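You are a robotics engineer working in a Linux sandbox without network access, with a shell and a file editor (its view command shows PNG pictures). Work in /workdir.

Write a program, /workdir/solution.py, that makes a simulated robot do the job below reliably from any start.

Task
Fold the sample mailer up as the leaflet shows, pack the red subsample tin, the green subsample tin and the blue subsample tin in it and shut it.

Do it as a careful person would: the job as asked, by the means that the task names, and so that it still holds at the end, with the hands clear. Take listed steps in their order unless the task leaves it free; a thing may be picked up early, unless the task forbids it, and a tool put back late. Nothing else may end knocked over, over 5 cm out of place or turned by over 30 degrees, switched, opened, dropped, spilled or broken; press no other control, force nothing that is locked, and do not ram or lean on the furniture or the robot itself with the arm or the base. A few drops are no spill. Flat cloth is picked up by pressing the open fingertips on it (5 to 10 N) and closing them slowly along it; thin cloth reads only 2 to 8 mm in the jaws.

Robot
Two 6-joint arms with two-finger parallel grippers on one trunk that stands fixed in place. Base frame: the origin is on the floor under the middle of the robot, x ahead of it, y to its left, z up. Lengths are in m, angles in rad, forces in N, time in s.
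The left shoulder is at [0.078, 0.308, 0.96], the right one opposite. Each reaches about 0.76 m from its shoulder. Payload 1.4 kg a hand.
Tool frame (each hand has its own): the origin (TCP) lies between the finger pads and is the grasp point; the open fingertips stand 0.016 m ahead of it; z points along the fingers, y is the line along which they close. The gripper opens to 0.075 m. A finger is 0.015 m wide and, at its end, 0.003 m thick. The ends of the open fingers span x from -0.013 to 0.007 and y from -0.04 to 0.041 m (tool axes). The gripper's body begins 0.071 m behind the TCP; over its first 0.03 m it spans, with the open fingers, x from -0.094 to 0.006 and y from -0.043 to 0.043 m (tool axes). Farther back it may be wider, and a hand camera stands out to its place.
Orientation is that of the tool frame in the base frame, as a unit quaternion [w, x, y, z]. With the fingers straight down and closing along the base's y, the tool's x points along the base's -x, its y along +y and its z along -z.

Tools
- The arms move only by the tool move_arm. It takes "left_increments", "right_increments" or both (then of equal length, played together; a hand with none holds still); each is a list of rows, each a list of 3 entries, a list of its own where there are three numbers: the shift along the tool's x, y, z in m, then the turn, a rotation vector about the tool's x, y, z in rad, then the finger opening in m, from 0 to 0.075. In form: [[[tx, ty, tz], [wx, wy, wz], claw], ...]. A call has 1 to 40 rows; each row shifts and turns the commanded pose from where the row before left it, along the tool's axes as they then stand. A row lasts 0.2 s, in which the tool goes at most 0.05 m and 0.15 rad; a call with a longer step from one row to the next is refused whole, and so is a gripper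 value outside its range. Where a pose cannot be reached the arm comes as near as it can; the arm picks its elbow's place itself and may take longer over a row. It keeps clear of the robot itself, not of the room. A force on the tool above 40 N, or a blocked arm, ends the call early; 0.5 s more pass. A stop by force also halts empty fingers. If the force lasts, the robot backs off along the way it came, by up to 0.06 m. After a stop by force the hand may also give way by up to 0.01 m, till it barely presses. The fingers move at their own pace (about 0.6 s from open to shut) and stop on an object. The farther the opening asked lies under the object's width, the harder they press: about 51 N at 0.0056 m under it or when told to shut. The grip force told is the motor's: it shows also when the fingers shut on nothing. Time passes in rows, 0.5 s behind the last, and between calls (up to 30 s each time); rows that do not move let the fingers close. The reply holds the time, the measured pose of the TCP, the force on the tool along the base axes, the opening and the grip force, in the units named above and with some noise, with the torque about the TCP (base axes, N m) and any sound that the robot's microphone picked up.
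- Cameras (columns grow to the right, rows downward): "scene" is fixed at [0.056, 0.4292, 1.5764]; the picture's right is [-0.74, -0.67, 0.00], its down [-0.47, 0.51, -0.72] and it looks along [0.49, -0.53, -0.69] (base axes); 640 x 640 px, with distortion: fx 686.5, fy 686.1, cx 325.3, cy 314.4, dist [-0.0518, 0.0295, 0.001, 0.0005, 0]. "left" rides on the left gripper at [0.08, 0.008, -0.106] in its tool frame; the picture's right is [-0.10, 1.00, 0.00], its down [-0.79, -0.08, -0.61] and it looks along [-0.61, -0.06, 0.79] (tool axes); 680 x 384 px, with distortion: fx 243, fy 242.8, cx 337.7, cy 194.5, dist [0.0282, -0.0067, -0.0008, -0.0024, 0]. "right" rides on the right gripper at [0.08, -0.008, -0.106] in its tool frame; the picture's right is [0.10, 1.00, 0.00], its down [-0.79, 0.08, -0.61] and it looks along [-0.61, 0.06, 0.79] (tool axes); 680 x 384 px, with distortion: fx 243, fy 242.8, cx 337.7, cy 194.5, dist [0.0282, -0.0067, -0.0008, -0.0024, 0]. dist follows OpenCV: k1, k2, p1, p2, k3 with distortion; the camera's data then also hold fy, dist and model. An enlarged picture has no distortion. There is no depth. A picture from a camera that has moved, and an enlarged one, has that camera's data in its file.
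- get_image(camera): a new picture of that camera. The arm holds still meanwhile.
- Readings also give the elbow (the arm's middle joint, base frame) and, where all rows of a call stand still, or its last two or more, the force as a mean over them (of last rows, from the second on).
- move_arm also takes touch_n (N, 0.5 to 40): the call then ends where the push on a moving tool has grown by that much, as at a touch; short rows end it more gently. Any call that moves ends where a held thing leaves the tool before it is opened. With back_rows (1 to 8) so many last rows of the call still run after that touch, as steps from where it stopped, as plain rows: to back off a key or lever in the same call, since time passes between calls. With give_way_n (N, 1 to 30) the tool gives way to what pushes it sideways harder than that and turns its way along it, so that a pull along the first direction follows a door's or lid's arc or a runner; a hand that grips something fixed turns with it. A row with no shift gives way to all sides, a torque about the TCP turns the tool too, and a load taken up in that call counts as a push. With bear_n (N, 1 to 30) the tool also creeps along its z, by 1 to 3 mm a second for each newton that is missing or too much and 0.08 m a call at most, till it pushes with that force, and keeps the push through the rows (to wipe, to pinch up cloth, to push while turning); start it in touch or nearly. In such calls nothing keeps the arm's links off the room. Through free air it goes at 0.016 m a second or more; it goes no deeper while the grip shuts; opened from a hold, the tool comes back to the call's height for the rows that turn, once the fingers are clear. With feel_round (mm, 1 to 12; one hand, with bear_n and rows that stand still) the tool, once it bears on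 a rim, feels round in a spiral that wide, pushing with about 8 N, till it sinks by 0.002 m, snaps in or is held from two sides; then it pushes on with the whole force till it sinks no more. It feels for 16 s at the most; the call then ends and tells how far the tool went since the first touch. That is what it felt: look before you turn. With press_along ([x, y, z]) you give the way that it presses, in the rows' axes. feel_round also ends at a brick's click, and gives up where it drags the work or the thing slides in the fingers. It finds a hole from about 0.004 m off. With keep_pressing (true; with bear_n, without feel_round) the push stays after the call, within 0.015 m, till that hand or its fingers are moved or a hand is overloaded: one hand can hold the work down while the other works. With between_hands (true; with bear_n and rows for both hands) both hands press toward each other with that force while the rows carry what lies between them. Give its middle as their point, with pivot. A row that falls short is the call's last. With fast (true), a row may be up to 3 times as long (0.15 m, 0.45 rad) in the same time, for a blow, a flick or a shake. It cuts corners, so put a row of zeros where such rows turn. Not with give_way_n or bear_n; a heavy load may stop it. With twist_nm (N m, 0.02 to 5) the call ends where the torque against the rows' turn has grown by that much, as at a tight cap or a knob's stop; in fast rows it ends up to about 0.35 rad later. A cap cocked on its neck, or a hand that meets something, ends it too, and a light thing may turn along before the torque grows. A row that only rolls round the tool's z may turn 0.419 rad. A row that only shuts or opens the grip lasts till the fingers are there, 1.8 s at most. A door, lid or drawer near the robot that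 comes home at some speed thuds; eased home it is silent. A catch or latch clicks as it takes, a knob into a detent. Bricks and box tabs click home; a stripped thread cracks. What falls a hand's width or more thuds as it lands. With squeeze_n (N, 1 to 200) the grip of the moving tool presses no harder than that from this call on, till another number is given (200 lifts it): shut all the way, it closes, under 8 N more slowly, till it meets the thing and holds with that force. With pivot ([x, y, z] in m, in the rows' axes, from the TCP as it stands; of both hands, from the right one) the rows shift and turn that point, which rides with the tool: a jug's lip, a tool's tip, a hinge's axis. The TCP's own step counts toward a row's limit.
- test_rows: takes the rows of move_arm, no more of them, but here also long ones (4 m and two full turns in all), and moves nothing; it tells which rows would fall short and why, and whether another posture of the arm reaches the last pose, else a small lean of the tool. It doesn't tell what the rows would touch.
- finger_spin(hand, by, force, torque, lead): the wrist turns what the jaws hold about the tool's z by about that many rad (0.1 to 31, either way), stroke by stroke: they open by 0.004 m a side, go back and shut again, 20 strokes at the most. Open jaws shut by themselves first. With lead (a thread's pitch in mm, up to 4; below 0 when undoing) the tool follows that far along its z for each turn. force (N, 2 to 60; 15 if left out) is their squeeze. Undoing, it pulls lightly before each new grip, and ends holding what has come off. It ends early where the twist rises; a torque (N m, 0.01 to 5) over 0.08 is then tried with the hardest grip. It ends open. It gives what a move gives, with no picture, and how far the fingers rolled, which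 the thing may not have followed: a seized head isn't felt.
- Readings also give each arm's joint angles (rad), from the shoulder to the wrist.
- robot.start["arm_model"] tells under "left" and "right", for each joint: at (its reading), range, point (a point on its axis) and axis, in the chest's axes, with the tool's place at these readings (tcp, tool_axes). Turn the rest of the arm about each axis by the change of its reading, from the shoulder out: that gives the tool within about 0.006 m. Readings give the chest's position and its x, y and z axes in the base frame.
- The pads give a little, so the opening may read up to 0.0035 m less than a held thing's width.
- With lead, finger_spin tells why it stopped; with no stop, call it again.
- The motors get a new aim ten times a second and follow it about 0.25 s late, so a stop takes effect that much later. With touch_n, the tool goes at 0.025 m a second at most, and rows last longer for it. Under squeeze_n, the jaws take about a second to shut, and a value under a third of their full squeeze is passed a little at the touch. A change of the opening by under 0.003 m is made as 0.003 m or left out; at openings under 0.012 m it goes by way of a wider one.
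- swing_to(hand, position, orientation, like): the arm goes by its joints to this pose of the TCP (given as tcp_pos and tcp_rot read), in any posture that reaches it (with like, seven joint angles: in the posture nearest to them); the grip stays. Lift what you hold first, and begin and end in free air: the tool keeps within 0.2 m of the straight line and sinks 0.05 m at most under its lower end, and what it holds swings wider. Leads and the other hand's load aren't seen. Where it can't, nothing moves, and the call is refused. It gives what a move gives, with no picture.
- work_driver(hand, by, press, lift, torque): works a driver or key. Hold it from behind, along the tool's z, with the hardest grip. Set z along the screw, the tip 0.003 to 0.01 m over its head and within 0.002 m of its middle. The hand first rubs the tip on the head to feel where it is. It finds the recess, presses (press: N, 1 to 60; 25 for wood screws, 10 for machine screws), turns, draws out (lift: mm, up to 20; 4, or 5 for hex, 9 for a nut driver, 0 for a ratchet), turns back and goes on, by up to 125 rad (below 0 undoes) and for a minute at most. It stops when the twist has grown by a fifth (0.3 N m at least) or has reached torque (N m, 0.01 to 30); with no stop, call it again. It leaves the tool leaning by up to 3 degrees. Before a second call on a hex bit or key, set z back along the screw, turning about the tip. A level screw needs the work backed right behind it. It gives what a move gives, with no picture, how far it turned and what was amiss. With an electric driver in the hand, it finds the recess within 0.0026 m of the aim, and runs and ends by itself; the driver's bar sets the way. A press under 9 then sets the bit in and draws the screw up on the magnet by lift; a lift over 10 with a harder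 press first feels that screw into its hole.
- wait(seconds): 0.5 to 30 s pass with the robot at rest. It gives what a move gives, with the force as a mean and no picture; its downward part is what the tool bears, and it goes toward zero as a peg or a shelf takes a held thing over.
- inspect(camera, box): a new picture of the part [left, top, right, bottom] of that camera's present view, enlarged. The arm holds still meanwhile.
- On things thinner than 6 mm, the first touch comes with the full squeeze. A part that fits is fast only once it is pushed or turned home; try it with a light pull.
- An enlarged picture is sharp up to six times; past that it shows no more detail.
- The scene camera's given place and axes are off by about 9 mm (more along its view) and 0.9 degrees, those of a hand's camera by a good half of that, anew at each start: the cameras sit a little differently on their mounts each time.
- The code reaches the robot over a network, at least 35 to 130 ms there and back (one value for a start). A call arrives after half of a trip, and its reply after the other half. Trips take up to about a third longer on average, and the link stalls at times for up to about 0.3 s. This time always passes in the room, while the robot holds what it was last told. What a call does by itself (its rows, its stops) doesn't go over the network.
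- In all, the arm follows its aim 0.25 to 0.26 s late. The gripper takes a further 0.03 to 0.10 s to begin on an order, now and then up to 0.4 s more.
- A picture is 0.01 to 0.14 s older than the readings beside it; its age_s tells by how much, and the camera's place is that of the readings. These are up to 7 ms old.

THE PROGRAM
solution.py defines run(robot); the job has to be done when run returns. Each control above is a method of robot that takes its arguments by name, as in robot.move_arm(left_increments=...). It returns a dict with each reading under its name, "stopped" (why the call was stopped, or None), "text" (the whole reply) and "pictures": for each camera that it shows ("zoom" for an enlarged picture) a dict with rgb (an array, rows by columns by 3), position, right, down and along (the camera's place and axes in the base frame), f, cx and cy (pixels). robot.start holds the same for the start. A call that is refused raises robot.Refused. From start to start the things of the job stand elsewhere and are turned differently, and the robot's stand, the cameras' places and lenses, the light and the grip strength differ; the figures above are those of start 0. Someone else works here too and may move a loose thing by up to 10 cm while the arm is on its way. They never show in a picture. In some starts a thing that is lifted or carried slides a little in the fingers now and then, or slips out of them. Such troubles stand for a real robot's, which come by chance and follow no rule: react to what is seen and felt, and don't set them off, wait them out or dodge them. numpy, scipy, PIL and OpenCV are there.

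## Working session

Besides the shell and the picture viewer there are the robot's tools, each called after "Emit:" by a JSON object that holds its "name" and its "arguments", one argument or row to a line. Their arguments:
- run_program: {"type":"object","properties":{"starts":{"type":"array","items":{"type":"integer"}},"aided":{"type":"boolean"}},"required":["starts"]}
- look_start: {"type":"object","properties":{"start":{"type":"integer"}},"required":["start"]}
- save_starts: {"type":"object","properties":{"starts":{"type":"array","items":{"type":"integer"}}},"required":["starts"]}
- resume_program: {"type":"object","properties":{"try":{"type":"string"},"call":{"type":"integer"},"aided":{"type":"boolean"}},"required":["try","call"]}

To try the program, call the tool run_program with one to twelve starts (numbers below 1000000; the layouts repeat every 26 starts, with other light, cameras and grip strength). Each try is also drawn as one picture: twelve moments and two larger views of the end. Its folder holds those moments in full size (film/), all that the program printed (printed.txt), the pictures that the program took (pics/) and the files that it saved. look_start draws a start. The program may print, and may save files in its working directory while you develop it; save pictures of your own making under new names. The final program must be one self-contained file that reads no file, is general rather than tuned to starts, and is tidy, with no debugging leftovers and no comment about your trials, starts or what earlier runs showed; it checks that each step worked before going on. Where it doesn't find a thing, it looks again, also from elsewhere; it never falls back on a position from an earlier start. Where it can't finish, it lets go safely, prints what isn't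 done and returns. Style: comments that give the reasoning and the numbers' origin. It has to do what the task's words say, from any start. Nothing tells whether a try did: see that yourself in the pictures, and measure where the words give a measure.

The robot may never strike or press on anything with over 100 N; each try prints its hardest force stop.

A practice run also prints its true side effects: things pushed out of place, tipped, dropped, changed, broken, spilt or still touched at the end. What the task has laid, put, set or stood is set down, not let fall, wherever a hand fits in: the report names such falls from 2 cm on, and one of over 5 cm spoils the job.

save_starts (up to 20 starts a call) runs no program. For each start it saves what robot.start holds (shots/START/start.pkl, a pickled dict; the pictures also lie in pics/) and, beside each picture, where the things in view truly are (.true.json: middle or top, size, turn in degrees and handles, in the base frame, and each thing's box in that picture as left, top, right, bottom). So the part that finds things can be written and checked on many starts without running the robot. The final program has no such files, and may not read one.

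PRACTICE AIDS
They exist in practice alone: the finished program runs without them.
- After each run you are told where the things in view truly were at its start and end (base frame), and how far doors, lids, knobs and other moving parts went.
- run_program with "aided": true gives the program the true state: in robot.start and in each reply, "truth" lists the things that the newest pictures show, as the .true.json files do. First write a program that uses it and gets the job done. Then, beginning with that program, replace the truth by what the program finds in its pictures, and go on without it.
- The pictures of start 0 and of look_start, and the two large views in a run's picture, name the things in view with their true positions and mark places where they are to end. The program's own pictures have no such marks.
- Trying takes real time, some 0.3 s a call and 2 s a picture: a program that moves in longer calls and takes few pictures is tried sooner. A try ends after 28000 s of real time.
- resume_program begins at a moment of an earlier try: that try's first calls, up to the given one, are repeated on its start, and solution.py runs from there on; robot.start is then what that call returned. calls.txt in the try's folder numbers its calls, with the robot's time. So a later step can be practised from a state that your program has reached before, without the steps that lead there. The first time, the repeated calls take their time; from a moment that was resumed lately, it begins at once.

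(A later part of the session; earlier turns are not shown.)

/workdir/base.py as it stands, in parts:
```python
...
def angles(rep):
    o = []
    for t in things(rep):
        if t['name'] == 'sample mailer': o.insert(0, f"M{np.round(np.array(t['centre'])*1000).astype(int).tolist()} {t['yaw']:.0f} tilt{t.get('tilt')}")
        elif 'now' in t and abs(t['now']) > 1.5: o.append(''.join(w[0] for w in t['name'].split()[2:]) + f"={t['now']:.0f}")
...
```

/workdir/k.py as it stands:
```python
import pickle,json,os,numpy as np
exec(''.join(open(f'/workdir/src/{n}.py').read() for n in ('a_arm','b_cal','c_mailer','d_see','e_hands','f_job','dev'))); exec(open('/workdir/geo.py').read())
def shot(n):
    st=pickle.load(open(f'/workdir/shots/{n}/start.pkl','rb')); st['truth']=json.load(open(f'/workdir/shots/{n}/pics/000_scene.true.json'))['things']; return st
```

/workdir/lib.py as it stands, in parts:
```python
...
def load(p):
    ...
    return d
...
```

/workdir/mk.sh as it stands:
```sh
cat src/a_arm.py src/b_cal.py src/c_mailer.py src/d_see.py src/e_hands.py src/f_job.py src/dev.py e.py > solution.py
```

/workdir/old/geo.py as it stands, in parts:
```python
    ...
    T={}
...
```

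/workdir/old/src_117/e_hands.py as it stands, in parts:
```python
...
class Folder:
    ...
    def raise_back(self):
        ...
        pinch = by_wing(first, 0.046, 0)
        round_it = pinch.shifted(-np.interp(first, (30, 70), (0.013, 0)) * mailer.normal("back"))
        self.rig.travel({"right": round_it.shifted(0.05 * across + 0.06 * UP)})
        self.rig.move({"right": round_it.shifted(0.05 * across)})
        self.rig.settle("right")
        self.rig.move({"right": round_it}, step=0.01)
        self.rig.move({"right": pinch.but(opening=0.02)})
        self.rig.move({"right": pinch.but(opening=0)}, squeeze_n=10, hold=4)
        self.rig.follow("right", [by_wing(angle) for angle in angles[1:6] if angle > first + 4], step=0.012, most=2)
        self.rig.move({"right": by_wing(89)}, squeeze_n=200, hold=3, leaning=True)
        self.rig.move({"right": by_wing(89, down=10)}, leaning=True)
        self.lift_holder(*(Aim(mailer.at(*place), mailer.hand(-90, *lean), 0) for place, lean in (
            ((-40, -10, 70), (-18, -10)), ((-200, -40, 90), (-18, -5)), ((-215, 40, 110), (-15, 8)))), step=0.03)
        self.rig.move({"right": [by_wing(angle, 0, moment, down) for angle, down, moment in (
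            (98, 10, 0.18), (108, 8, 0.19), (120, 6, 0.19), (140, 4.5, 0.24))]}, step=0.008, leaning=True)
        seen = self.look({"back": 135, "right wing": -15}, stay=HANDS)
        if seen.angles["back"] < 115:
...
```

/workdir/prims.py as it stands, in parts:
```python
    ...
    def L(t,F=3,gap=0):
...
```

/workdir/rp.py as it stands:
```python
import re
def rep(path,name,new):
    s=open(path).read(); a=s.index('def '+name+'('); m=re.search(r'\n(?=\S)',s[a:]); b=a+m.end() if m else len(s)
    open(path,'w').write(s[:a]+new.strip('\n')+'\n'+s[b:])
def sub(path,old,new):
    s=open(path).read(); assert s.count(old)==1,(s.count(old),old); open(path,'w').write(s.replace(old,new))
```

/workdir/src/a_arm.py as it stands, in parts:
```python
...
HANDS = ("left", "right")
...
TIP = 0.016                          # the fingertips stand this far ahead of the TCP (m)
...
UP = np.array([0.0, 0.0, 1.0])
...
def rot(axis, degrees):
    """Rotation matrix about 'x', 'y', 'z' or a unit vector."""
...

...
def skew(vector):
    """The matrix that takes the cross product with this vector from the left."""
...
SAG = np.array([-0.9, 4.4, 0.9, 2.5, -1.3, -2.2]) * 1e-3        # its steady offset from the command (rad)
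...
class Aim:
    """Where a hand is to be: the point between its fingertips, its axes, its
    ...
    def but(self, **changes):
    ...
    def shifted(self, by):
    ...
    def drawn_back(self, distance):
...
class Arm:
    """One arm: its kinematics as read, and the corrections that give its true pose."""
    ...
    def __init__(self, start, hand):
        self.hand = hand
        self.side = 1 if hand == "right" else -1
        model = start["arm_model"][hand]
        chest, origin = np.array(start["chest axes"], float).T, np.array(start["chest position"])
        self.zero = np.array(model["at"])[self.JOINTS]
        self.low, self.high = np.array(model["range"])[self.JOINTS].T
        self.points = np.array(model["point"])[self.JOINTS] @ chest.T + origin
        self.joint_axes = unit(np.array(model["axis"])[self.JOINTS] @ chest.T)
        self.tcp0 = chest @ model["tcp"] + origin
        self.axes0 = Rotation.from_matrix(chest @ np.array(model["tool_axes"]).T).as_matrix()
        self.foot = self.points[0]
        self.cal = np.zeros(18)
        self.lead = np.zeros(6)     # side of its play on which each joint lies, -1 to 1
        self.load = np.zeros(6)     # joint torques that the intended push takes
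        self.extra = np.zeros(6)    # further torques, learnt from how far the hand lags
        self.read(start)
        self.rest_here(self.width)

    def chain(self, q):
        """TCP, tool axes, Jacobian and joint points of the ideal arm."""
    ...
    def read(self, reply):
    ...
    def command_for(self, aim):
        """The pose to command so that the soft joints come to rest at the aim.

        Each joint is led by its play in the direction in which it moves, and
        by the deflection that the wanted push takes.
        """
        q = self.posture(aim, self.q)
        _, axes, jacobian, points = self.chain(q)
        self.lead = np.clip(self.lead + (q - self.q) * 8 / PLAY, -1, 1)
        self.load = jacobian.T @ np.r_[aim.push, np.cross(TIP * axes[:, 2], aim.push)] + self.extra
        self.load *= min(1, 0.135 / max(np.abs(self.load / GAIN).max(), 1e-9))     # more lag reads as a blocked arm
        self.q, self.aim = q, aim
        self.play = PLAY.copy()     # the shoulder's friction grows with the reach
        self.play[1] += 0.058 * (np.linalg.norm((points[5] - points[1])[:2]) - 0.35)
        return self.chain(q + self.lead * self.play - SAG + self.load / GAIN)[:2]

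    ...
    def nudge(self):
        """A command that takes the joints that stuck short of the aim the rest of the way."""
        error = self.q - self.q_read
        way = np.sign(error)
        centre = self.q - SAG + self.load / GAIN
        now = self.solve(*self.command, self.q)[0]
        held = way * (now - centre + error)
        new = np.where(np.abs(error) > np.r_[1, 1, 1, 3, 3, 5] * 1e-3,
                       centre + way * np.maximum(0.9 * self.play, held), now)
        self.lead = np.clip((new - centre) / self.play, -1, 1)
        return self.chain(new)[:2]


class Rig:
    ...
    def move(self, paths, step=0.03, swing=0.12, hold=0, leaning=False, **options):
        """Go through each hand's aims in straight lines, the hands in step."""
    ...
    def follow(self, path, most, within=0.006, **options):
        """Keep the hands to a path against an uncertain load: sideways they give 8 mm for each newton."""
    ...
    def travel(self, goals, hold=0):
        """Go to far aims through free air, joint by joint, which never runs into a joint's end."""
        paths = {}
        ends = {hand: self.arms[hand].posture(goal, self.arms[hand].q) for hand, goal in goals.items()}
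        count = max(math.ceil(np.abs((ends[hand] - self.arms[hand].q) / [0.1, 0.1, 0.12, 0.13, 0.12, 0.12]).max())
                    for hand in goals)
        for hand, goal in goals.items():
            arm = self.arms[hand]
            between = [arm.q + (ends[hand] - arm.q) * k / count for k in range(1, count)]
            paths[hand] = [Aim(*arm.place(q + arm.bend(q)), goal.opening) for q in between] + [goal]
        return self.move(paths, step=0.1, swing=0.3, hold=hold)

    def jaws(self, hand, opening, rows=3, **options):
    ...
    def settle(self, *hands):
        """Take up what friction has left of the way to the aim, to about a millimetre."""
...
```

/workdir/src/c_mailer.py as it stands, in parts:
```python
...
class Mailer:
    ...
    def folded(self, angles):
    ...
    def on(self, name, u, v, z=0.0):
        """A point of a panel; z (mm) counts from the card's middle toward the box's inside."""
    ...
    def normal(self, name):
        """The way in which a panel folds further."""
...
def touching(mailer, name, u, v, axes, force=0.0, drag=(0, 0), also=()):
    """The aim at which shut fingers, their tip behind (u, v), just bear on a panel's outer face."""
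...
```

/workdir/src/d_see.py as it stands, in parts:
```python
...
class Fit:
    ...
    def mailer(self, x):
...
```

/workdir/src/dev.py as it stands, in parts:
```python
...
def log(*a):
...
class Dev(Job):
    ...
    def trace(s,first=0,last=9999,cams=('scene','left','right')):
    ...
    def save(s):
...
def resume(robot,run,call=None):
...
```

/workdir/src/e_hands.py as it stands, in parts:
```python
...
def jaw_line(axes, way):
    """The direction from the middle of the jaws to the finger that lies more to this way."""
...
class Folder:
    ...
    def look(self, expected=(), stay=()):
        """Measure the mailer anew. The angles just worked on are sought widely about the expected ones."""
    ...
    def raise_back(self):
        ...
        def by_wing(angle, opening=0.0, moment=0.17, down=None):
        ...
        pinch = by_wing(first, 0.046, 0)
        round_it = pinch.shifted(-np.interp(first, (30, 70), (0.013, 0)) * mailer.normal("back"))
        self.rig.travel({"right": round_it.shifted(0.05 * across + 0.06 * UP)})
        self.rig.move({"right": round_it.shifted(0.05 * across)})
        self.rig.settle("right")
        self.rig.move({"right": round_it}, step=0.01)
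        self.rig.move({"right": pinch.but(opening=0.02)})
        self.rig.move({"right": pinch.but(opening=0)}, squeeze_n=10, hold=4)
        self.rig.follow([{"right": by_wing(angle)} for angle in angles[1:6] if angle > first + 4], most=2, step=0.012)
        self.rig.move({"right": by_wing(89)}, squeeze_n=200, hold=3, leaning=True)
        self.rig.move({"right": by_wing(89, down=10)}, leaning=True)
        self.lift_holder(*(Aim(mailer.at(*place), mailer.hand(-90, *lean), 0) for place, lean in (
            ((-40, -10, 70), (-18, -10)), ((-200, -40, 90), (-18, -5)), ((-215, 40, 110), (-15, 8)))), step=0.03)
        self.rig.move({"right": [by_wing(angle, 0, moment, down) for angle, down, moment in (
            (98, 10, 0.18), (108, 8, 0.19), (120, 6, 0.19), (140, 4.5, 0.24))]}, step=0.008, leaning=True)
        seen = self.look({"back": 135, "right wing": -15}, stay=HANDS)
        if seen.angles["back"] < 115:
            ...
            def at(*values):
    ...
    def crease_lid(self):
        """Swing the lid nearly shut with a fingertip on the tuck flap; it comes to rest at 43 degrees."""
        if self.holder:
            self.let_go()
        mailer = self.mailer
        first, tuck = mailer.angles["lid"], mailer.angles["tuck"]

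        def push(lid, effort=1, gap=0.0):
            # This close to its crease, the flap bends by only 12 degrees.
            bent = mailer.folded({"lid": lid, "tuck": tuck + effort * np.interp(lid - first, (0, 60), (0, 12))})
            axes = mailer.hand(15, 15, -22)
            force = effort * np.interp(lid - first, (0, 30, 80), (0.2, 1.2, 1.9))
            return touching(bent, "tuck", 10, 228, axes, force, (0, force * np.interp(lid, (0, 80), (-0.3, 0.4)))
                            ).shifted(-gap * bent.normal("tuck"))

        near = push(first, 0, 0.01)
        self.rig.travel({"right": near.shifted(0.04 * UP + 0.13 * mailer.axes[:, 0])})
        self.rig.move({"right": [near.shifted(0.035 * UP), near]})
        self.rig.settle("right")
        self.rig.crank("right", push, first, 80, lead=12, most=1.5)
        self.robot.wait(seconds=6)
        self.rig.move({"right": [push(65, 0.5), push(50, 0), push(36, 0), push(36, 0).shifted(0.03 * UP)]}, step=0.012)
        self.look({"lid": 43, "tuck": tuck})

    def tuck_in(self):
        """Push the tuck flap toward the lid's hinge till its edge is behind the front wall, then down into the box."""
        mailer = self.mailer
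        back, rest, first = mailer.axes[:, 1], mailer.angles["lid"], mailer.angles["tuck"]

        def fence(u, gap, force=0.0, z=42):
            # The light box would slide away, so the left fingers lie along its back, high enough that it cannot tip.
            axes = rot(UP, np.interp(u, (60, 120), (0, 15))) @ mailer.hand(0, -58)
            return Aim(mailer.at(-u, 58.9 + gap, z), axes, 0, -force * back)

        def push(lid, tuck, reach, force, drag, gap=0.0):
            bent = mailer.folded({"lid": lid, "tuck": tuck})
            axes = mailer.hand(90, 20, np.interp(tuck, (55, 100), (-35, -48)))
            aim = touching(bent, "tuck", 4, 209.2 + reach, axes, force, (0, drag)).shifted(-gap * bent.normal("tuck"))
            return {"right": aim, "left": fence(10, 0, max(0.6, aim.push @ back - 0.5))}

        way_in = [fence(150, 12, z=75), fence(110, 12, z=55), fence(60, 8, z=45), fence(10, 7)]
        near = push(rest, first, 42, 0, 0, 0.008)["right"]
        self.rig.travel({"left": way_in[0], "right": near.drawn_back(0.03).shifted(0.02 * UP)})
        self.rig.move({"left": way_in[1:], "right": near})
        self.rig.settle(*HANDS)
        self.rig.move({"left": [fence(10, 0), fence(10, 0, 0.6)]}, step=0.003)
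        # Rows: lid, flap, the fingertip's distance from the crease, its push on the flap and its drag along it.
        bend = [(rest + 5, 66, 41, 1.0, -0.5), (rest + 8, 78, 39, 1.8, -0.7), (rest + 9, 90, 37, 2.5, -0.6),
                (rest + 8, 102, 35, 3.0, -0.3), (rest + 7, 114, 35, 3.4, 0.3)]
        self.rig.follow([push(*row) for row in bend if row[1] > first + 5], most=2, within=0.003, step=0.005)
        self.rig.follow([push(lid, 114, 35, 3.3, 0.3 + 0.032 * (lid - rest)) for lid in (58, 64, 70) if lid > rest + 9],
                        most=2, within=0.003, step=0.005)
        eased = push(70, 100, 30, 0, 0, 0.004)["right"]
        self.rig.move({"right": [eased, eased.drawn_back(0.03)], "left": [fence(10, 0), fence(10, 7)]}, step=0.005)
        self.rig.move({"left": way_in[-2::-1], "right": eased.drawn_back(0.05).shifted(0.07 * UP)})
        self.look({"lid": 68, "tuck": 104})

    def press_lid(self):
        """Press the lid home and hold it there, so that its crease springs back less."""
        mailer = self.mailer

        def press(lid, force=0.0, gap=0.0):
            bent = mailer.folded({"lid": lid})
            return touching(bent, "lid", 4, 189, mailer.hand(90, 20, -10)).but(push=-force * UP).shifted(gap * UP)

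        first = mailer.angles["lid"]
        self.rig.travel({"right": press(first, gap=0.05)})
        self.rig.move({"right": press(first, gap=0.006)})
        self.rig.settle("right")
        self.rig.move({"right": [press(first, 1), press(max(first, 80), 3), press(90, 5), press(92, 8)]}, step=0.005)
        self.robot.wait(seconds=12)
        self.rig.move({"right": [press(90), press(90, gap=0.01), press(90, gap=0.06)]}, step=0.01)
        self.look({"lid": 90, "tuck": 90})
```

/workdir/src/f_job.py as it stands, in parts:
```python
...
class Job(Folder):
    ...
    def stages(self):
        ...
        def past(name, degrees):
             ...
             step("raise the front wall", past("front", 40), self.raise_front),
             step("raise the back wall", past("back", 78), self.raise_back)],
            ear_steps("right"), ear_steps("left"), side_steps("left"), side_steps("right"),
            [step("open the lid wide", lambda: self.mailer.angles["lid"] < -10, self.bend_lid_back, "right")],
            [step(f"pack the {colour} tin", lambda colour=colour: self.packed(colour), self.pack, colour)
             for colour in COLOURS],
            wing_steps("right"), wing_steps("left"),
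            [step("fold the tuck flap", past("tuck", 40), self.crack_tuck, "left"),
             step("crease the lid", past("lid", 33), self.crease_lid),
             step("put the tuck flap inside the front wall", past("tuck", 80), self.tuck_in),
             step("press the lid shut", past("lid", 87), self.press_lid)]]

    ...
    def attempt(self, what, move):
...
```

```bash
cd /workdir; cat > t_m.py <<'E'
import pickle,numpy as np,glob
np.set_printoptions(precision=1,suppress=True,linewidth=170)
for r in ('116_start3','116_start14','116_start17','118_start3'):
    M=pickle.load(open(f'runs/{r}/moves.pkl','rb'))
    for h in ('left','right'):
        m=[x for x in M if x['h']==h and not x['stop'] and not x['push'].any() and not x['extra'].any() and np.linalg.norm(x['tip'])<0.016]
        E=np.array([x['err'] for x in m])*1e3; Ld=np.array([x['lead'] for x in m]); T=np.array([x['tip'] for x in m])*1e3
        b=[np.linalg.lstsq(np.c_[np.ones(len(m)),Ld[:,j]],E[:,j],rcond=None)[0] for j in range(6)]
        res=E-np.array([b[j][0]+b[j][1]*Ld[:,j] for j in range(6)]).T
        print(r,h[0],len(m),'bias',np.array(b)[:,0],'lead',np.array(b)[:,1],'sd',res.std(0),'tip',T.mean(0),T.std(0))
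E
python3 t_m.py
```

```text
116_start3 l 135 bias [2.9 0.6 0.2 3.3 7.  4.4] lead [-0.3  0.5  0.9  3.6  2.5  1.7] sd [ 3.3  6.4  9.1 11.3 10.3  7.2] tip [-0.9  0.1 -1. ] [2.7 2.5 2.8]
116_start3 r 121 bias [ -0.3   3.7   5.7 -10.2   2.    2.9] lead [ 1.3  1.   1.2  4.7  1.5 -1.3] sd [ 2.9  7.   7.9 11.3  7.8  6.9] tip [-0.5 -0.2 -2.3] [2.3 1.7 2.4]
116_start14 l 92 bias [  1.2  -9.2   8.8 -15.2   2.4   3.4] lead [-0.   1.5  0.7  0.4 -0.2  1. ] sd [ 2.9 10.   9.2 14.2  7.8  6.5] tip [ 1.  -0.6  1.5] [3.4 2.  3.3]
116_start14 r 86 bias [ 1.6 -1.8  5.3 -4.3  2.8  5.7] lead [-0.3  1.8  3.3  2.8 -0.8 -0.3] sd [3.5 5.3 7.7 9.6 6.2 7.9] tip [-0.9  0.3 -0.6] [2.3 1.7 2.2]
116_start17 l 154 bias [ 1.7  7.7 -9.8 16.6  3.1  1.8] lead [ 1.3 -0.6  2.3  3.4  0.7  2. ] sd [ 3.1 10.1 18.4 15.6 11.3  8.6] tip [-1.8  0.3 -1.7] [3.4 2.9 4. ]
116_start17 r 143 bias [ 2.  -2.2  4.3 -2.6  6.2  3. ] lead [-0.9  1.4  1.6  3.7  1.1 -1.3] sd [4.  6.8 9.2 9.5 8.4 6.1] tip [-1.2 -0.2 -0.5] [2.4 1.8 2.7]
118_start3 l 20 bias [ -3.1  -8.4   7.4  25.9  17.2 -14.8] lead [ 1.5 -0.5 -0.2 -0.5  2.1 -0.3] sd [ 4.1  7.   8.3 11.5  6.4 10.7] tip [-3.3  4.7 -2.7] [1.3 1.2 2.5]
118_start3 r 28 bias [ -5.5  10.5   9.3 -23.1  -2.7  -1.6] lead [0.3 3.3 3.3 3.9 4.6 1.4] sd [ 5.  10.1  3.4 10.2  5.8  3.7] tip [ 1.2 -0.9 -3.4] [1.5 1.5 2.9]
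```

```bash
cd /workdir; cat > t_m.py <<'E'
exec(open('k.py').read())
np.set_printoptions(precision=1,suppress=True,linewidth=170)
A={h:Arm(shot(3),h) for h in HANDS}
D=[]
for r in ('116_start3','116_start14','116_start17','115_start3','115_start14','115_start17','114_start14'):
    try: M=pickle.load(open(f'runs/{r}/moves.pkl','rb'))
    except Exception: continue
    for h in HANDS:
        m=[x for x in M if x['h']==h and not x['stop'] and not x['push'].any() and not x['extra'].any() and np.linalg.norm(x['tip'])<0.016]
        for x in m:
            _,ax,J,_=A[h].chain(x['q']); x['J']=J[:3]-skew(TIP*ax[:,2])@J[3:]
        D.append(m)
for src in ('travel','all'):
  for g in (0,0.1,0.2,0.35,0.5):
    out=[]
    for m in D:
        trim=np.zeros(6)
        for x in m:
            e=x['err']-trim
            if 'travel' not in x['by']: out.append(x['J']@e)
            if src=='all' or 'travel' in x['by']: trim=trim+g*e*(np.abs(x['q']-x['q0'])>0.02)
    out=np.array(out)*1e3; print(src,g,len(out),'mean',out.mean(0),'rms',np.sqrt((out**2).mean(0)),'p95',np.percentile(np.abs(out),95,axis=0))
E
python3 t_m.py
```

```text
travel 0 501 mean [-0.7  0.1 -1.1] rms [3.1 2.5 3.8] p95 [6.4 5.  7.9]
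travel 0.1 501 mean [-0.5  0.3 -0.8] rms [3.1 2.4 3.3] p95 [6.2 4.9 7.4]
travel 0.2 501 mean [-0.4  0.3 -0.6] rms [3.1 2.4 3.2] p95 [6.1 4.9 7. ]
travel 0.35 501 mean [-0.5  0.3 -0.5] rms [3.1 2.4 3.2] p95 [6.3 5.2 7.1]
travel 0.5 501 mean [-0.5  0.3 -0.3] rms [3.3 2.5 3.2] p95 [6.5 5.5 6.8]
all 0 501 mean [-0.7  0.1 -1.1] rms [3.1 2.5 3.8] p95 [6.4 5.  7.9]
all 0.1 501 mean [-0.4  0.2 -0.4] rms [2.7 2.3 3.1] p95 [5.4 4.8 6.7]
all 0.2 501 mean [-0.3  0.1 -0.2] rms [2.7 2.2 3. ] p95 [5.3 4.6 6.1]
all 0.35 501 mean [-0.3  0.1 -0. ] rms [2.7 2.2 3. ] p95 [5.5 4.6 5.9]
all 0.5 501 mean [-0.3  0.1  0.1] rms [2.9 2.2 3. ] p95 [5.6 4.5 6.3]
```

```bash
cd /workdir; cp old/src_117/a_arm.py src/a_arm.py; cat > t_ed.py <<'E'
from rp import sub
f='src/e_hands.py'
sub(f,'self.rig.follow([{"right": by_wing(angle)} for angle in angles[1:6] if angle > first + 4], most=2, step=0.012)','self.rig.follow("right", [by_wing(angle) for angle in angles[1:6] if angle > first + 4], step=0.012, most=2)')
sub(f,'''push, first, 80, lead=12''','''push, first, 70, lead=12''')
sub(f,'''[push(65, 0.5), push(50, 0), push(36, 0), push(36, 0).shifted(0.03 * UP)]''','''[push(58, 0.5), push(45, 0), push(33, 0), push(33, 0).shifted(0.03 * UP)]''')
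s=open(f).read(); a=s.index('        def fence(u, gap'); b=s.index('        eased = push(70, 100')
s=s[:a]+'''        def fence(u, gap, force=0.0, z=30):
            # The light box would slide, turn or tip, so the flat side of the left fingers lies across its back.
            axes = rot(UP, np.interp(u, (60, 120), (0, 15))) @ mailer.hand(0, -61)
            return Aim(mailer.at(-u, 58.9 + gap, z), axes, 0, -force * back)

        def push(lid, tuck, reach, force, drag, gap=0.0):
            bent = mailer.folded({"lid": lid, "tuck": tuck})
            axes = mailer.hand(90, 20, np.interp(tuck, (55, 100), (-35, -48)))
            return touching(bent, "tuck", -32, 209.2 + reach, axes, force, (0, drag)).shifted(-gap * bent.normal("tuck"))

        way_in = [fence(150, 12, z=70), fence(110, 12, z=50), fence(60, 8, z=38), fence(6, 7)]
        above = push(rest, first, 38, 0, 0, 0.03)
        self.rig.travel({"left": way_in[0], "right": above.drawn_back(0.02)})
        self.rig.move({"left": way_in[1:], "right": [above, above, push(rest, first, 38, 0, 0, 0.012)]})
        self.rig.settle(*HANDS)
        self.rig.move({"left": [fence(6, 0), fence(6, 0, 0.6)]}, step=0.003)
        # Rows: lid, flap, the fingertip's distance from the crease, its push on the flap and its drag along it.
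        # The lid stays at 50 degrees at first, where the flap's edge passes 22 mm over the front wall.
        high = max(rest + 2, min(rest + 8, 50))
        rows = [(rest, first, 38, 0, 0), ((rest + high) / 2, 68, 38, 1.0, -0.5), (high, 79, 37, 1.8, -0.7),
                (high, 90, 35, 2.5, -0.6), (high, 102, 34, 3.0, -0.3), (high, 110, 34, 3.3, 0.1), (high, 115, 34, 3.4, 0.4)]
        rows += [(lid, 115, 34, 3.3, 0.3 + 0.03 * (lid - rest)) for lid in (55, 60, 65, 70) if lid > high + 2]
        lag = np.zeros(3)
        for aim in [push(*row) for row in rows if row[1] >= first]:
            self.rig.move({"right": aim.shifted(lag), "left": fence(6, 0, max(0.6, aim.push @ back - 0.5))}, step=0.005)
            lag = np.clip(lag + 0.7 * (aim.tip - self.arms["right"].tip), -0.01, 0.01)
'''+s[b:]
s=s.replace('"left": [fence(10, 0), fence(10, 7)]','"left": [fence(6, 0), fence(6, 7)]')
open(f,'w').write(s)
f='src/a_arm.py'
sub(f,'''        self.lead = np.zeros(6) ''','''        self.sag = SAG.copy()
        self.lead = np.zeros(6) ''')
sub(f,'self.lead * self.play - SAG +','self.lead * self.play - self.sag +')
sub(f,'centre = self.q - SAG +','centre = self.q - self.sag +')
sub(f,'''        return self.move(paths, step=0.1, swing=0.3, hold=hold)
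''','''        starts = {hand: self.arms[hand].q for hand in goals}
        if not self.move(paths, step=0.1, swing=0.3, hold=hold):
            for hand, start in starts.items():      # no two arms sag alike: learn it from the joints that moved
                arm = self.arms[hand]
                arm.sag = arm.sag + 0.2 * np.clip(arm.q_read - arm.q, -0.03, 0.03) * (np.abs(arm.q - start) > 0.02)
''')
E
python3 t_ed.py; grep -n "travel(" src/*.py | grep -E "if |return|= " ; echo 'def run(robot): begin(robot).go()' > e.py; sh mk.sh; python3 mock.py 3,17 c 2>&1 | grep -E "ok|:.*\[|crease_lid|tuck_in|press_lid|Error|line"
cat > e.py <<'E'
def run(robot):
    j=resume(robot,'116_start3',650); j.STRICT=True; j.attempt('c',j.crease_lid); j.trace(2,22,('scene','right'))
    j.attempt('t',j.tuck_in)
    if j.mailer.angles['tuck']>80: j.attempt('p',j.press_lid)
E
sh mk.sh; cat > tl.sh <<'E'
n=${1:-$(ls -d runs/* | sort | tail -1 | cut -d_ -f1 | cut -d/ -f2)}; cat runs/${n}_*/log.txt | tr '\n' '~' | sed 's/~#/ #/g; s/~   */ | /g; s/ L[a-z_]* / /g; s/  */ /g' | tr '~' '\n' | cut -c1-${2:-2000}
E
```

```text
  File "/workdir/mock.py", line 77, in <module>
    try: job.go(int(opt.get('last',99))); print(n,'ok calls',job.robot.n,'time',round(m.t),'rows',m.rows,'pics',job.robot.pics)
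  File "solution.py", line 2303, in go
  File "solution.py", line 2137, in work_through
  File "solution.py", line 2292, in attempt
  File "solution.py", line 2084, in <lambda>
  File "solution.py", line 1766, in tuck_in
TypeError: 'Aim' object is not subscriptable
```

Emit:
{"name": "resume_program", "arguments": {
  "try": "116_start3",
  "call": 650,
  "aided": true
}}

```text
start 3: the program crashed; ended at 1303 s after 65 calls; force stops 0; side effects: mailer back is still touched; picture: runs/119_start3/film.png
truly, at the start (base frame, m): sample mailer middle [0.466, -0.072, 0.741], turned -98.0 degrees; subsample tin middle [0.501, 0.233, 0.749], turned 121.0 degrees; sample mailer inside top [0.47, -0.072, 0.743], turned -98.0 degrees; subsample tin middle [0.524, 0.308, 0.749], turned -115.0 degrees; subsample tin middle [0.641, -0.327, 0.749], turned -10.0 degrees; sample mailer left front ear middle [0.403, 0.051, 0.741], turned to -0.0 degrees (shut 90.0, open 0.0); sample mailer left inner wall middle [0.492, 0.113, 0.741], turned to -0.0 degrees (shut 90.0, open 0.0); sample mailer left wall top middle [0.487, 0.082, 0.741], turned to -0.0 degrees (shut 90.0, open 0.0); sample mailer left outer wall middle [0.483, 0.05, 0.741], turned to -0.0 degrees (shut 90.0, open 0.0); sample mailer front wall middle [0.387, -0.061, 0.741], turned to 0.0 degrees (shut 90.0, open 0.0); sample mailer left back ear middle [0.56, 0.029, 0.741], turned to 0.0 degrees (shut 90.0, open 0.0); sample mailer right inner wall middle [0.441, -0.256, 0.741], turned to -0.0 degrees (shut 90.0, open 0.0); sample mailer right front ear middle [0.373, -0.172, 0.741], turned to -0.0 degrees (shut 90.0, open 0.0); sample mailer right wall top middle [0.445, -0.225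, 0.741], turned to -0.0 degrees (shut 90.0, open 0.0); sample mailer back wall middle [0.546, -0.082, 0.741], turned to -0.0 degrees (shut 90.0, open 0.0); sample mailer right outer wall middle [0.45, -0.193, 0.741], turned to -0.0 degrees (shut 90.0, open 0.0)
truly, at the end (base frame, m): sample mailer middle [0.398, -0.04, 0.741], turned -95.0 degrees; subsample tin middle [0.396, 0.006, 0.752], turned 39.0 degrees; sample mailer inside top [0.402, -0.04, 0.743], turned -95.0 degrees; subsample tin middle [0.393, -0.036, 0.752], turned 149.0 degrees; subsample tin middle [0.393, -0.084, 0.752], turned 75.0 degrees; sample mailer back wall middle [0.449, -0.044, 0.771], turned to 89.7 degrees (shut 90.0, open 0.0); sample mailer front wall middle [0.347, -0.036, 0.77], turned to 89.8 degrees (shut 90.0, open 0.0); sample mailer left lid wing middle [0.411, 0.039, 0.83], turned to 94.6 degrees (shut 90.0, open 0.0); sample mailer left wall top middle [0.406, 0.05, 0.8], turned to 84.7 degrees (shut 90.0, open 0.0); sample mailer left inner wall middle [0.405, 0.046, 0.772], turned to 94.6 degrees (shut 90.0, open 0.0); sample mailer lid middle [0.422, -0.042, 0.841], turned to 33.8 degrees (shut 90.0, open 0.0); sample mailer tuck flap middle [0.369, -0.038, 0.879], turned to 64.1 degrees (shut 90.0, open 0.0); sample mailer left outer wall middle [0.406, 0.053, 0.771], turned to 89.5 degrees (shut 90.0, open 0.0); sample mailer right lid wing middle [0.398, -0.12, 0.83], turned to 96.8 degrees (shut 90.0, open 0.0); sample mailer right inner wall middle [0.391, -0.126, 0.772], turned to 96.2 degrees (shut 90.0, open 0.0); sample mailer right wall top middle [0.39, -0.13, 0.8], turned to 83.0 degrees (shut 90.0, open 0.0)
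truly, parts that move: sample mailer left front ear turns from 90 (shut) to 0 (open) degrees: -0 at the start, -0 to 89.4 on the way, 89.4 at the end; sample mailer left inner wall turns from 90 (shut) to 0 (open) degrees: -0 at the start, -0 to 94.6 on the way, 94.6 at the end; sample mailer left wall top turns from 90 (shut) to 0 (open) degrees: -0 at the start, -0 to 84.7 on the way, 84.7 at the end; sample mailer left outer wall turns from 90 (shut) to 0 (open) degrees: -0 at the start, -0 to 89.5 on the way, 89.5 at the end; sample mailer front wall turns from 90 (shut) to 0 (open) degrees: 0 at the start, 0 to 90 on the way, 89.8 at the end; sample mailer left back ear turns from 90 (shut) to 0 (open) degrees: 0 at the start, 0 to 89.5 on the way, 89.4 at the end; sample mailer right inner wall turns from 90 (shut) to 0 (open) degrees: -0 at the start, -0 to 96.3 on the way, 96.2 at the end; sample mailer right front ear turns from 90 (shut) to 0 (open) degrees: -0 at the start, -0 to 89.4 on the way, 89.4 at the end
Traceback (most recent call last):
  File "solution.py", line 2336, in run
    j.attempt('t',j.tuck_in)
    ~~~~~~~~~^^^^^^^^^^^^^^^
  File "solution.py", line 2292, in attempt
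    try: move()
         ~~~~^^
  File "solution.py", line 1766, in tuck_in
    eased = push(70, 100, 30, 0, 0, 0.004)["right"]
            ~~~~~~~~~~~~~~~~~~~~~~~~~~~~~~^^^^^^^^^
TypeError: 'Aim' object is not subscriptable
```

```bash
cd /workdir; sh tl.sh
```

```text
650 c | 656 M8,-4,-0 | 673 M8,-4,-0 l=42 tf=55 ag0.75 
673 t #2 l[-4 -4 -5] r[-1 1 -2] M4,-6,0 tf=51 lbe=89 liw=95 lwt=85 #3 l[-1 -5 -4] M4,-6,0 #4 r[-2 1 -1] l[-1 -5 -4] M4,-5,-0 l=44 #5 r[-3 0 -1] l[-1 -5 -3] M4,-5,-0 tf=58 l=51 #6 r[-3 -2 -3] l[-1 -5 -3] M5,-5,0 tf=70 l=56 #7 r[-3 -5 -4] l[-1 -5 -3] M5,-5,-0 tf=84 #8 r[-4 -4 -4] l[-1 -4 -3] M5,-5,-0 tf=108 l=48 #9 r[ 1 2 -2] l[-1 -4 -3] M5,-5,0 tf=120 l=39 #10 r[-1 5 -2] l[-1 -4 -3] M5,-5,0 #11 r[ 3 7 -1] l[ 0 -12 -2] M5,-13,1 tf=67 l=33 #12 r[5 9 0] l[ 0 -15 -3] M5,-16,2 tf=64 #13 r[4 9 1] l[ -2 -15 -4] M5,-16,2 #14 r[3 9 3] l[ -2 -15 -4] M5,-16,2 
```

```bash
cd /workdir; python3 - <<'E'
import glob
from PIL import Image,ImageDraw
d='runs/119_start3'
f=sorted(glob.glob(d+'/pics/*right.png'),key=lambda p:int(p.split('/')[-1].split('_')[0]))[-11:-3]
W=Image.new('RGB',(1600,660))
for i,p in enumerate(f):
    im=Image.open(p).crop((190,60,490,308)).resize((400,330),Image.LANCZOS).point(lambda v:int(255*(v/255)**0.7)); ImageDraw.Draw(im).text((4,4),f'#{i+4}',fill=(255,255,0)); W.paste(im,((i%4)*400,(i//4)*330))
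W.save('v/m.png')
E
```

```text
(no output)
```

View /workdir/v/m.png

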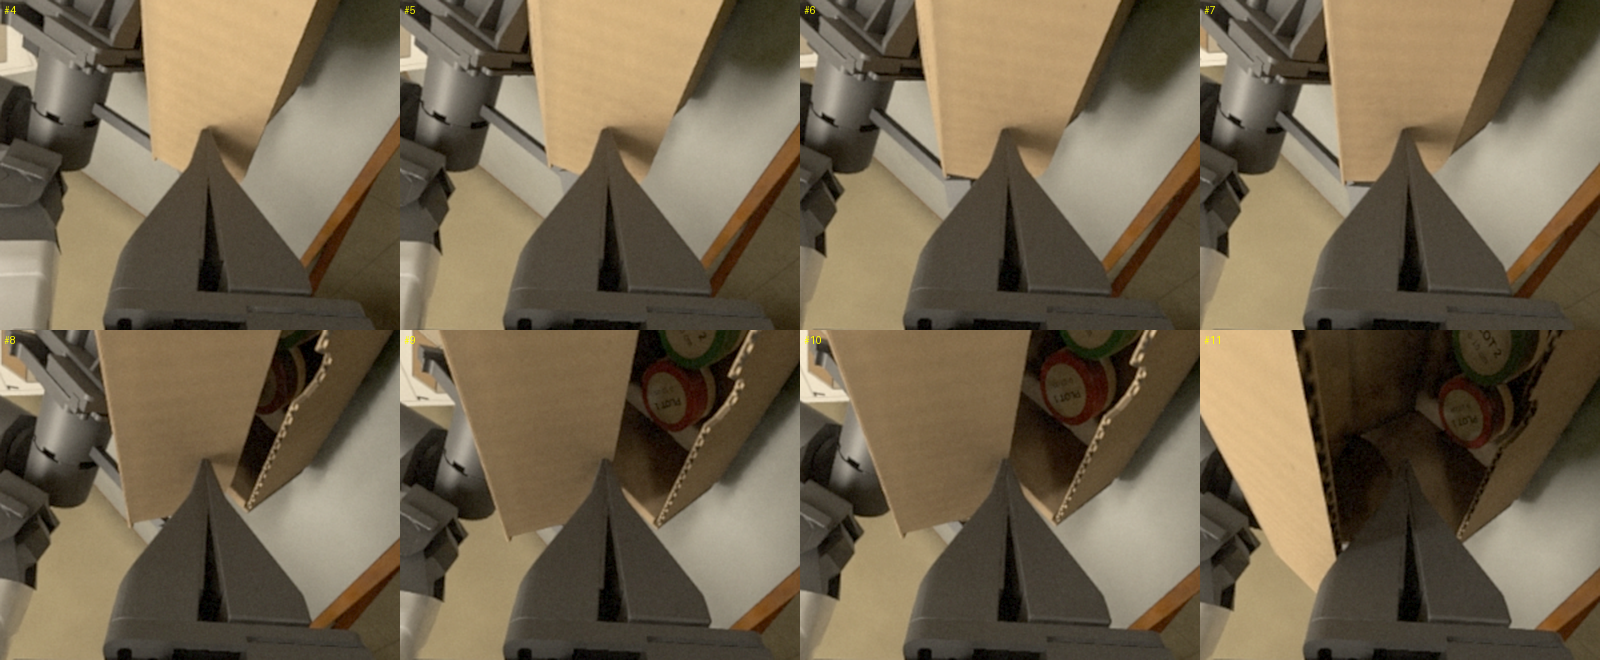

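```bash
cd /workdir; cat > t_ed.py <<'E'
from rp import sub
f='src/e_hands.py'
sub(f,'''push, first, 70, lead=12''','''push, first, 63, lead=12''')
sub(f,'''[push(58, 0.5), push(45, 0), push(33, 0), push(33, 0).shifted(0.03 * UP)]''','''[push(52, 0.5), push(40, 0), push(28, 0), push(28, 0).shifted(0.03 * UP)]''')
sub(f,'comes to rest at 43 degrees."""\n        if self.holder','comes to rest at 36 degrees."""\n        if self.holder')
sub(f,'self.look({"lid": 43, "tuck": tuck})','self.look({"lid": 36, "tuck": tuck})')
sub('src/f_job.py','past("lid", 33)','past("lid", 26)')
s=open(f).read(); a=s.index('    def tuck_in('); b=s.index('    def press_lid(')
s=s[:a]+'''    def tuck_in(self):
        """Bend the tuck flap with one finger till its edge is behind the front wall; the other finger
        then takes the lid down. Fingertips slide freely on the card, so nothing here rests on friction."""
        mailer = self.mailer
        back, rest, first = mailer.axes[:, 1], mailer.angles["lid"], mailer.angles["tuck"]

        def fence(u, gap, force=0.0, z=30):
            # The light box would slide, turn or tip, so the flat side of the left fingers lies across its back.
            axes = rot(UP, np.interp(u, (60, 120), (0, 15))) @ mailer.hand(0, -61)
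            return Aim(mailer.at(-u, 58.9 + gap, z), axes, 0, -force * back)

        def on_flap(lid, tuck, reach, opening, on_tuck=0.0, on_lid=0.0, gap=0):
            bent, axes = mailer.folded({"lid": lid, "tuck": tuck}), mailer.hand(90, 20, 20 - max(lid, 45))
            return Aim(bent.on("tuck", -32, 209.2 + reach, -1.4 - gap) + jaw_line(axes, back) * opening / 2, axes, opening,
                       on_tuck * bent.normal("tuck") + on_lid * bent.normal("lid"))

        def on_lid(lid, lean, opening, force):
            bent, axes = mailer.folded({"lid": lid}), mailer.hand(90, 20, -lean)
            return Aim(bent.on("lid", -32, 187, -1.4) - jaw_line(axes, back) * opening / 2, axes, opening, force * bent.normal("lid"))

        way_in = [fence(150, 12, z=70), fence(110, 12, z=50), fence(60, 10, z=38), fence(6, 10)]
        above = on_flap(rest, first, 34, 0.04, gap=30)
        self.rig.travel({"left": way_in[0], "right": above.drawn_back(0.02)})
        self.rig.move({"left": way_in[1:], "right": [above, above, on_flap(rest, first, 34, 0.04, gap=12)]})
        self.rig.settle(*HANDS)
        self.rig.move({"left": [fence(6, 0), fence(6, 0, 0.6)]}, step=0.003)
        # The lid gives by up to 14 degrees; at 48 the flap's edge still passes 25 mm over the front wall.
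        # From 105 degrees on the flap fits behind that wall, and its crease takes 0.125 N m.
        high = max(rest + 2, 48)
        path = [on_flap(lid, tuck, *rest_of_row) for lid, tuck, *rest_of_row in (
            (rest, first, 34, 0.04), ((rest + high) / 2, 68, 33, 0.04, 1.4), (high, 80, 31, 0.04, 2.6), (high, 92, 30, 0.04, 3.4),
            (high, 104, 30, 0.036, 3.8), (high, 112, 30, 0.032, 4, 0.8), (high, 117, 31, 0.032, 4, 1.3)) if tuck >= first]
        path += [on_flap(lid, 117, 31, 0.032, 4, 0.65 + 0.05 * (lid - rest)) for lid in (54, 60, 65, 70) if lid > high + 2]
        lag, (left, right) = np.zeros(3), self.arms.values()
        for aim in path:
            # Where the left fingers have got to tells how far the box has slid.
            slid = back * np.clip((left.tip - left.aim.tip) @ back, -0.012, 0.012)
            self.rig.move({"right": aim.shifted(slid + lag), "left": fence(6, 0, max(0.6, aim.push @ back - 0.5))}, step=0.005)
            lag = np.clip(lag + 0.7 * (aim.tip + slid - right.tip), -0.01, 0.01)
        away = [on_lid(*row).shifted(slid) for row in ((72, 38, 0.036, 2), (74, 24, 0.044, 2), (76, 12, 0.052, 2))]
        self.rig.move({"right": away, "left": [fence(6, 0, 1.5), fence(6, 0, 0.3), fence(6, 8)]}, step=0.005)
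        self.rig.move({"left": way_in[-2::-1], "right": away[-1].but(push=(0, 0, 0)).shifted(0.06 * UP)})
        self.look({"lid": 74, "tuck": 102})

'''+s[b:]
open(f,'w').write(s)
E
python3 t_ed.py; cp e.py e_keep.py; echo 'def run(robot): begin(robot).go()' > e.py; sh mk.sh; python3 mock.py 3,17 c 2>&1 | grep -E "ok|:.*\[|crease_lid|tuck_in|press_lid|Error|line"; cp e_keep.py e.py; sh mk.sh
```

```text
3 ok calls 409 time 909 rows 2918 pics 98
17 ok calls 432 time 955 rows 3077 pics 98
```

Emit:
{"name": "resume_program", "arguments": {
  "try": "116_start3",
  "call": 650,
  "aided": true
}}

```text
start 3: the program ran to its end; ended at 1357 s after 99 calls; force stops 0; side effects: none; picture: runs/120_start3/film.png
truly, at the start (base frame, m): sample mailer middle [0.466, -0.072, 0.741], turned -98.0 degrees; subsample tin middle [0.501, 0.233, 0.749], turned 121.0 degrees; sample mailer inside top [0.47, -0.072, 0.743], turned -98.0 degrees; subsample tin middle [0.524, 0.308, 0.749], turned -115.0 degrees; subsample tin middle [0.641, -0.327, 0.749], turned -10.0 degrees; sample mailer left front ear middle [0.403, 0.051, 0.741], turned to -0.0 degrees (shut 90.0, open 0.0); sample mailer left inner wall middle [0.492, 0.113, 0.741], turned to -0.0 degrees (shut 90.0, open 0.0); sample mailer left wall top middle [0.487, 0.082, 0.741], turned to -0.0 degrees (shut 90.0, open 0.0); sample mailer left outer wall middle [0.483, 0.05, 0.741], turned to -0.0 degrees (shut 90.0, open 0.0); sample mailer front wall middle [0.387, -0.061, 0.741], turned to 0.0 degrees (shut 90.0, open 0.0); sample mailer left back ear middle [0.56, 0.029, 0.741], turned to 0.0 degrees (shut 90.0, open 0.0); sample mailer right inner wall middle [0.441, -0.256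, 0.741], turned to -0.0 degrees (shut 90.0, open 0.0); sample mailer right front ear middle [0.373, -0.172, 0.741], turned to -0.0 degrees (shut 90.0, open 0.0); sample mailer right wall top middle [0.445, -0.225, 0.741], turned to -0.0 degrees (shut 90.0, open 0.0); sample mailer back wall middle [0.546, -0.082, 0.741], turned to -0.0 degrees (shut 90.0, open 0.0); sample mailer right outer wall middle [0.45, -0.193, 0.741], turned to -0.0 degrees (shut 90.0, open 0.0)
truly, at the end (base frame, m): sample mailer middle [0.401, -0.038, 0.741], turned -93.0 degrees; subsample tin middle [0.398, 0.008, 0.752], turned 40.0 degrees; sample mailer inside top [0.405, -0.039, 0.743], turned -93.0 degrees; subsample tin middle [0.396, -0.035, 0.752], turned 151.0 degrees; subsample tin middle [0.397, -0.083, 0.752], turned 76.0 degrees; sample mailer right wall top middle [0.396, -0.129, 0.8], turned to 83.1 degrees (shut 90.0, open 0.0); sample mailer right outer wall middle [0.396, -0.132, 0.771], turned to 89.6 degrees (shut 90.0, open 0.0); sample mailer right front ear middle [0.366, -0.127, 0.769], turned to 89.4 degrees (shut 90.0, open 0.0); sample mailer left wall top middle [0.406, 0.052, 0.8], turned to 84.6 degrees (shut 90.0, open 0.0); sample mailer right inner wall middle [0.396, -0.125, 0.772], turned to 96.1 degrees (shut 90.0, open 0.0); sample mailer right lid wing middle [0.397, -0.118, 0.776], turned to 96.8 degrees (shut 90.0, open 0.0); sample mailer left front ear middle [0.377, 0.053, 0.769], turned to 89.4 degrees (shut 90.0, open 0.0); sample mailer left outer wall middle [0.406, 0.055, 0.771], turned to 89.5 degrees (shut 90.0, open 0.0); sample mailer left inner wall middle [0.406, 0.048, 0.772], turned to 94.6 degrees (shut 90.0, open 0.0); sample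 mailer left lid wing middle [0.407, 0.042, 0.776], turned to 94.7 degrees (shut 90.0, open 0.0); sample mailer lid middle [0.401, -0.038, 0.797], turned to 91.5 degrees (shut 90.0, open 0.0)
truly, parts that move: sample mailer left front ear turns from 90 (shut) to 0 (open) degrees: -0 at the start, -0 to 89.4 on the way, 89.4 at the end; sample mailer left inner wall turns from 90 (shut) to 0 (open) degrees: -0 at the start, -0 to 94.6 on the way, 94.6 at the end; sample mailer left wall top turns from 90 (shut) to 0 (open) degrees: -0 at the start, -0 to 84.7 on the way, 84.6 at the end; sample mailer left outer wall turns from 90 (shut) to 0 (open) degrees: -0 at the start, -0 to 89.5 on the way, 89.5 at the end; sample mailer front wall turns from 90 (shut) to 0 (open) degrees: 0 at the start, 0 to 90 on the way, 89.3 at the end; sample mailer left back ear turns from 90 (shut) to 0 (open) degrees: 0 at the start, 0 to 89.5 on the way, 89.5 at the end; sample mailer right inner wall turns from 90 (shut) to 0 (open) degrees: -0 at the start, -0 to 96.3 on the way, 96.1 at the end; sample mailer right front ear turns from 90 (shut) to 0 (open) degrees: -0 at the start, -0 to 89.4 on the way, 89.4 at the end
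```

```bash
cd /workdir; sh tl.sh
```

```text
650 c | 656 M8,-5,-0 | 672 M8,-5,-0 l=36 tf=54 ag0.77 
672 t #2 l[-3 -3 -6] r[-3 1 -1] M2,-4,0 tf=51 lbe=90 liw=95 lwt=85 lfe=89 #3 l[-3 -4 -6] M2,-4,0 #4 r[0 1 0] l[-3 -4 -6] M2,-4,0 l=39 #5 r[-1 -2 -3] l[-3 -4 -6] M2,-4,0 tf=61 l=48 #6 r[-1 -4 -7] l[-3 -4 -6] M2,-4,0 tf=72 l=54 #7 r[-1 -4 -6] l[-3 -4 -6] M2,-4,0 tf=88 l=52 #8 r[-1 -4 -3] l[-3 -4 -6] M2,-4,0 tf=100 l=50 #9 r[-1 -3 -3] l[-3 -4 -6] M2,-4,0 tf=112 #10 r[-1 -4 -3] l[-3 -4 -6] M2,-4,0 tf=116 #11 r[ 0 -5 -5] l[-1 -5 -6] M2,-5,0 tf=113 l=58 #12 r[ 0 -4 -4] l[-2 -4 -6] M2,-5,0 l=63 #13 r[-1 -4 -6] l[-2 -4 -6] M1,-4,0 l=69 #14 r[-2 -4 -7] l[-2 -4 -6] M1,-4,0 l=74 #15 r[-5 11 5] l[-1 -3 -7] M1,-6,0 tf=103 l=70 #16 l[-3 -4 -5] r[-3 3 8] M3,-12,3 #17 l[-2 -4 0] r[-1 -3 -1] M3,-12,3 rfe=89 | 727 M11,-18,2 l=71 tf=105 WIDE
727 p #18 r[ 3 -1 -7] M0,0,0 #19 r[-2 4 1] M0,0,0 #20 r[-1 2 0] M0,0,0 l=92 tf=88 #21 r[1 4 2] M0,0,0 #22 r[-1 -1 0] M0,0,0 | 749 M11,-18,3 l=90 tf=85 rlw=103 llw=102 ag0.75 WIDE
```

```bash
cd /workdir; python3 - <<'E'
from PIL import Image
im=Image.open('runs/120_start3/film.png'); im.crop((0,600,1280,1000)).save('v/m.png')
E
```

```text
(no output)
```

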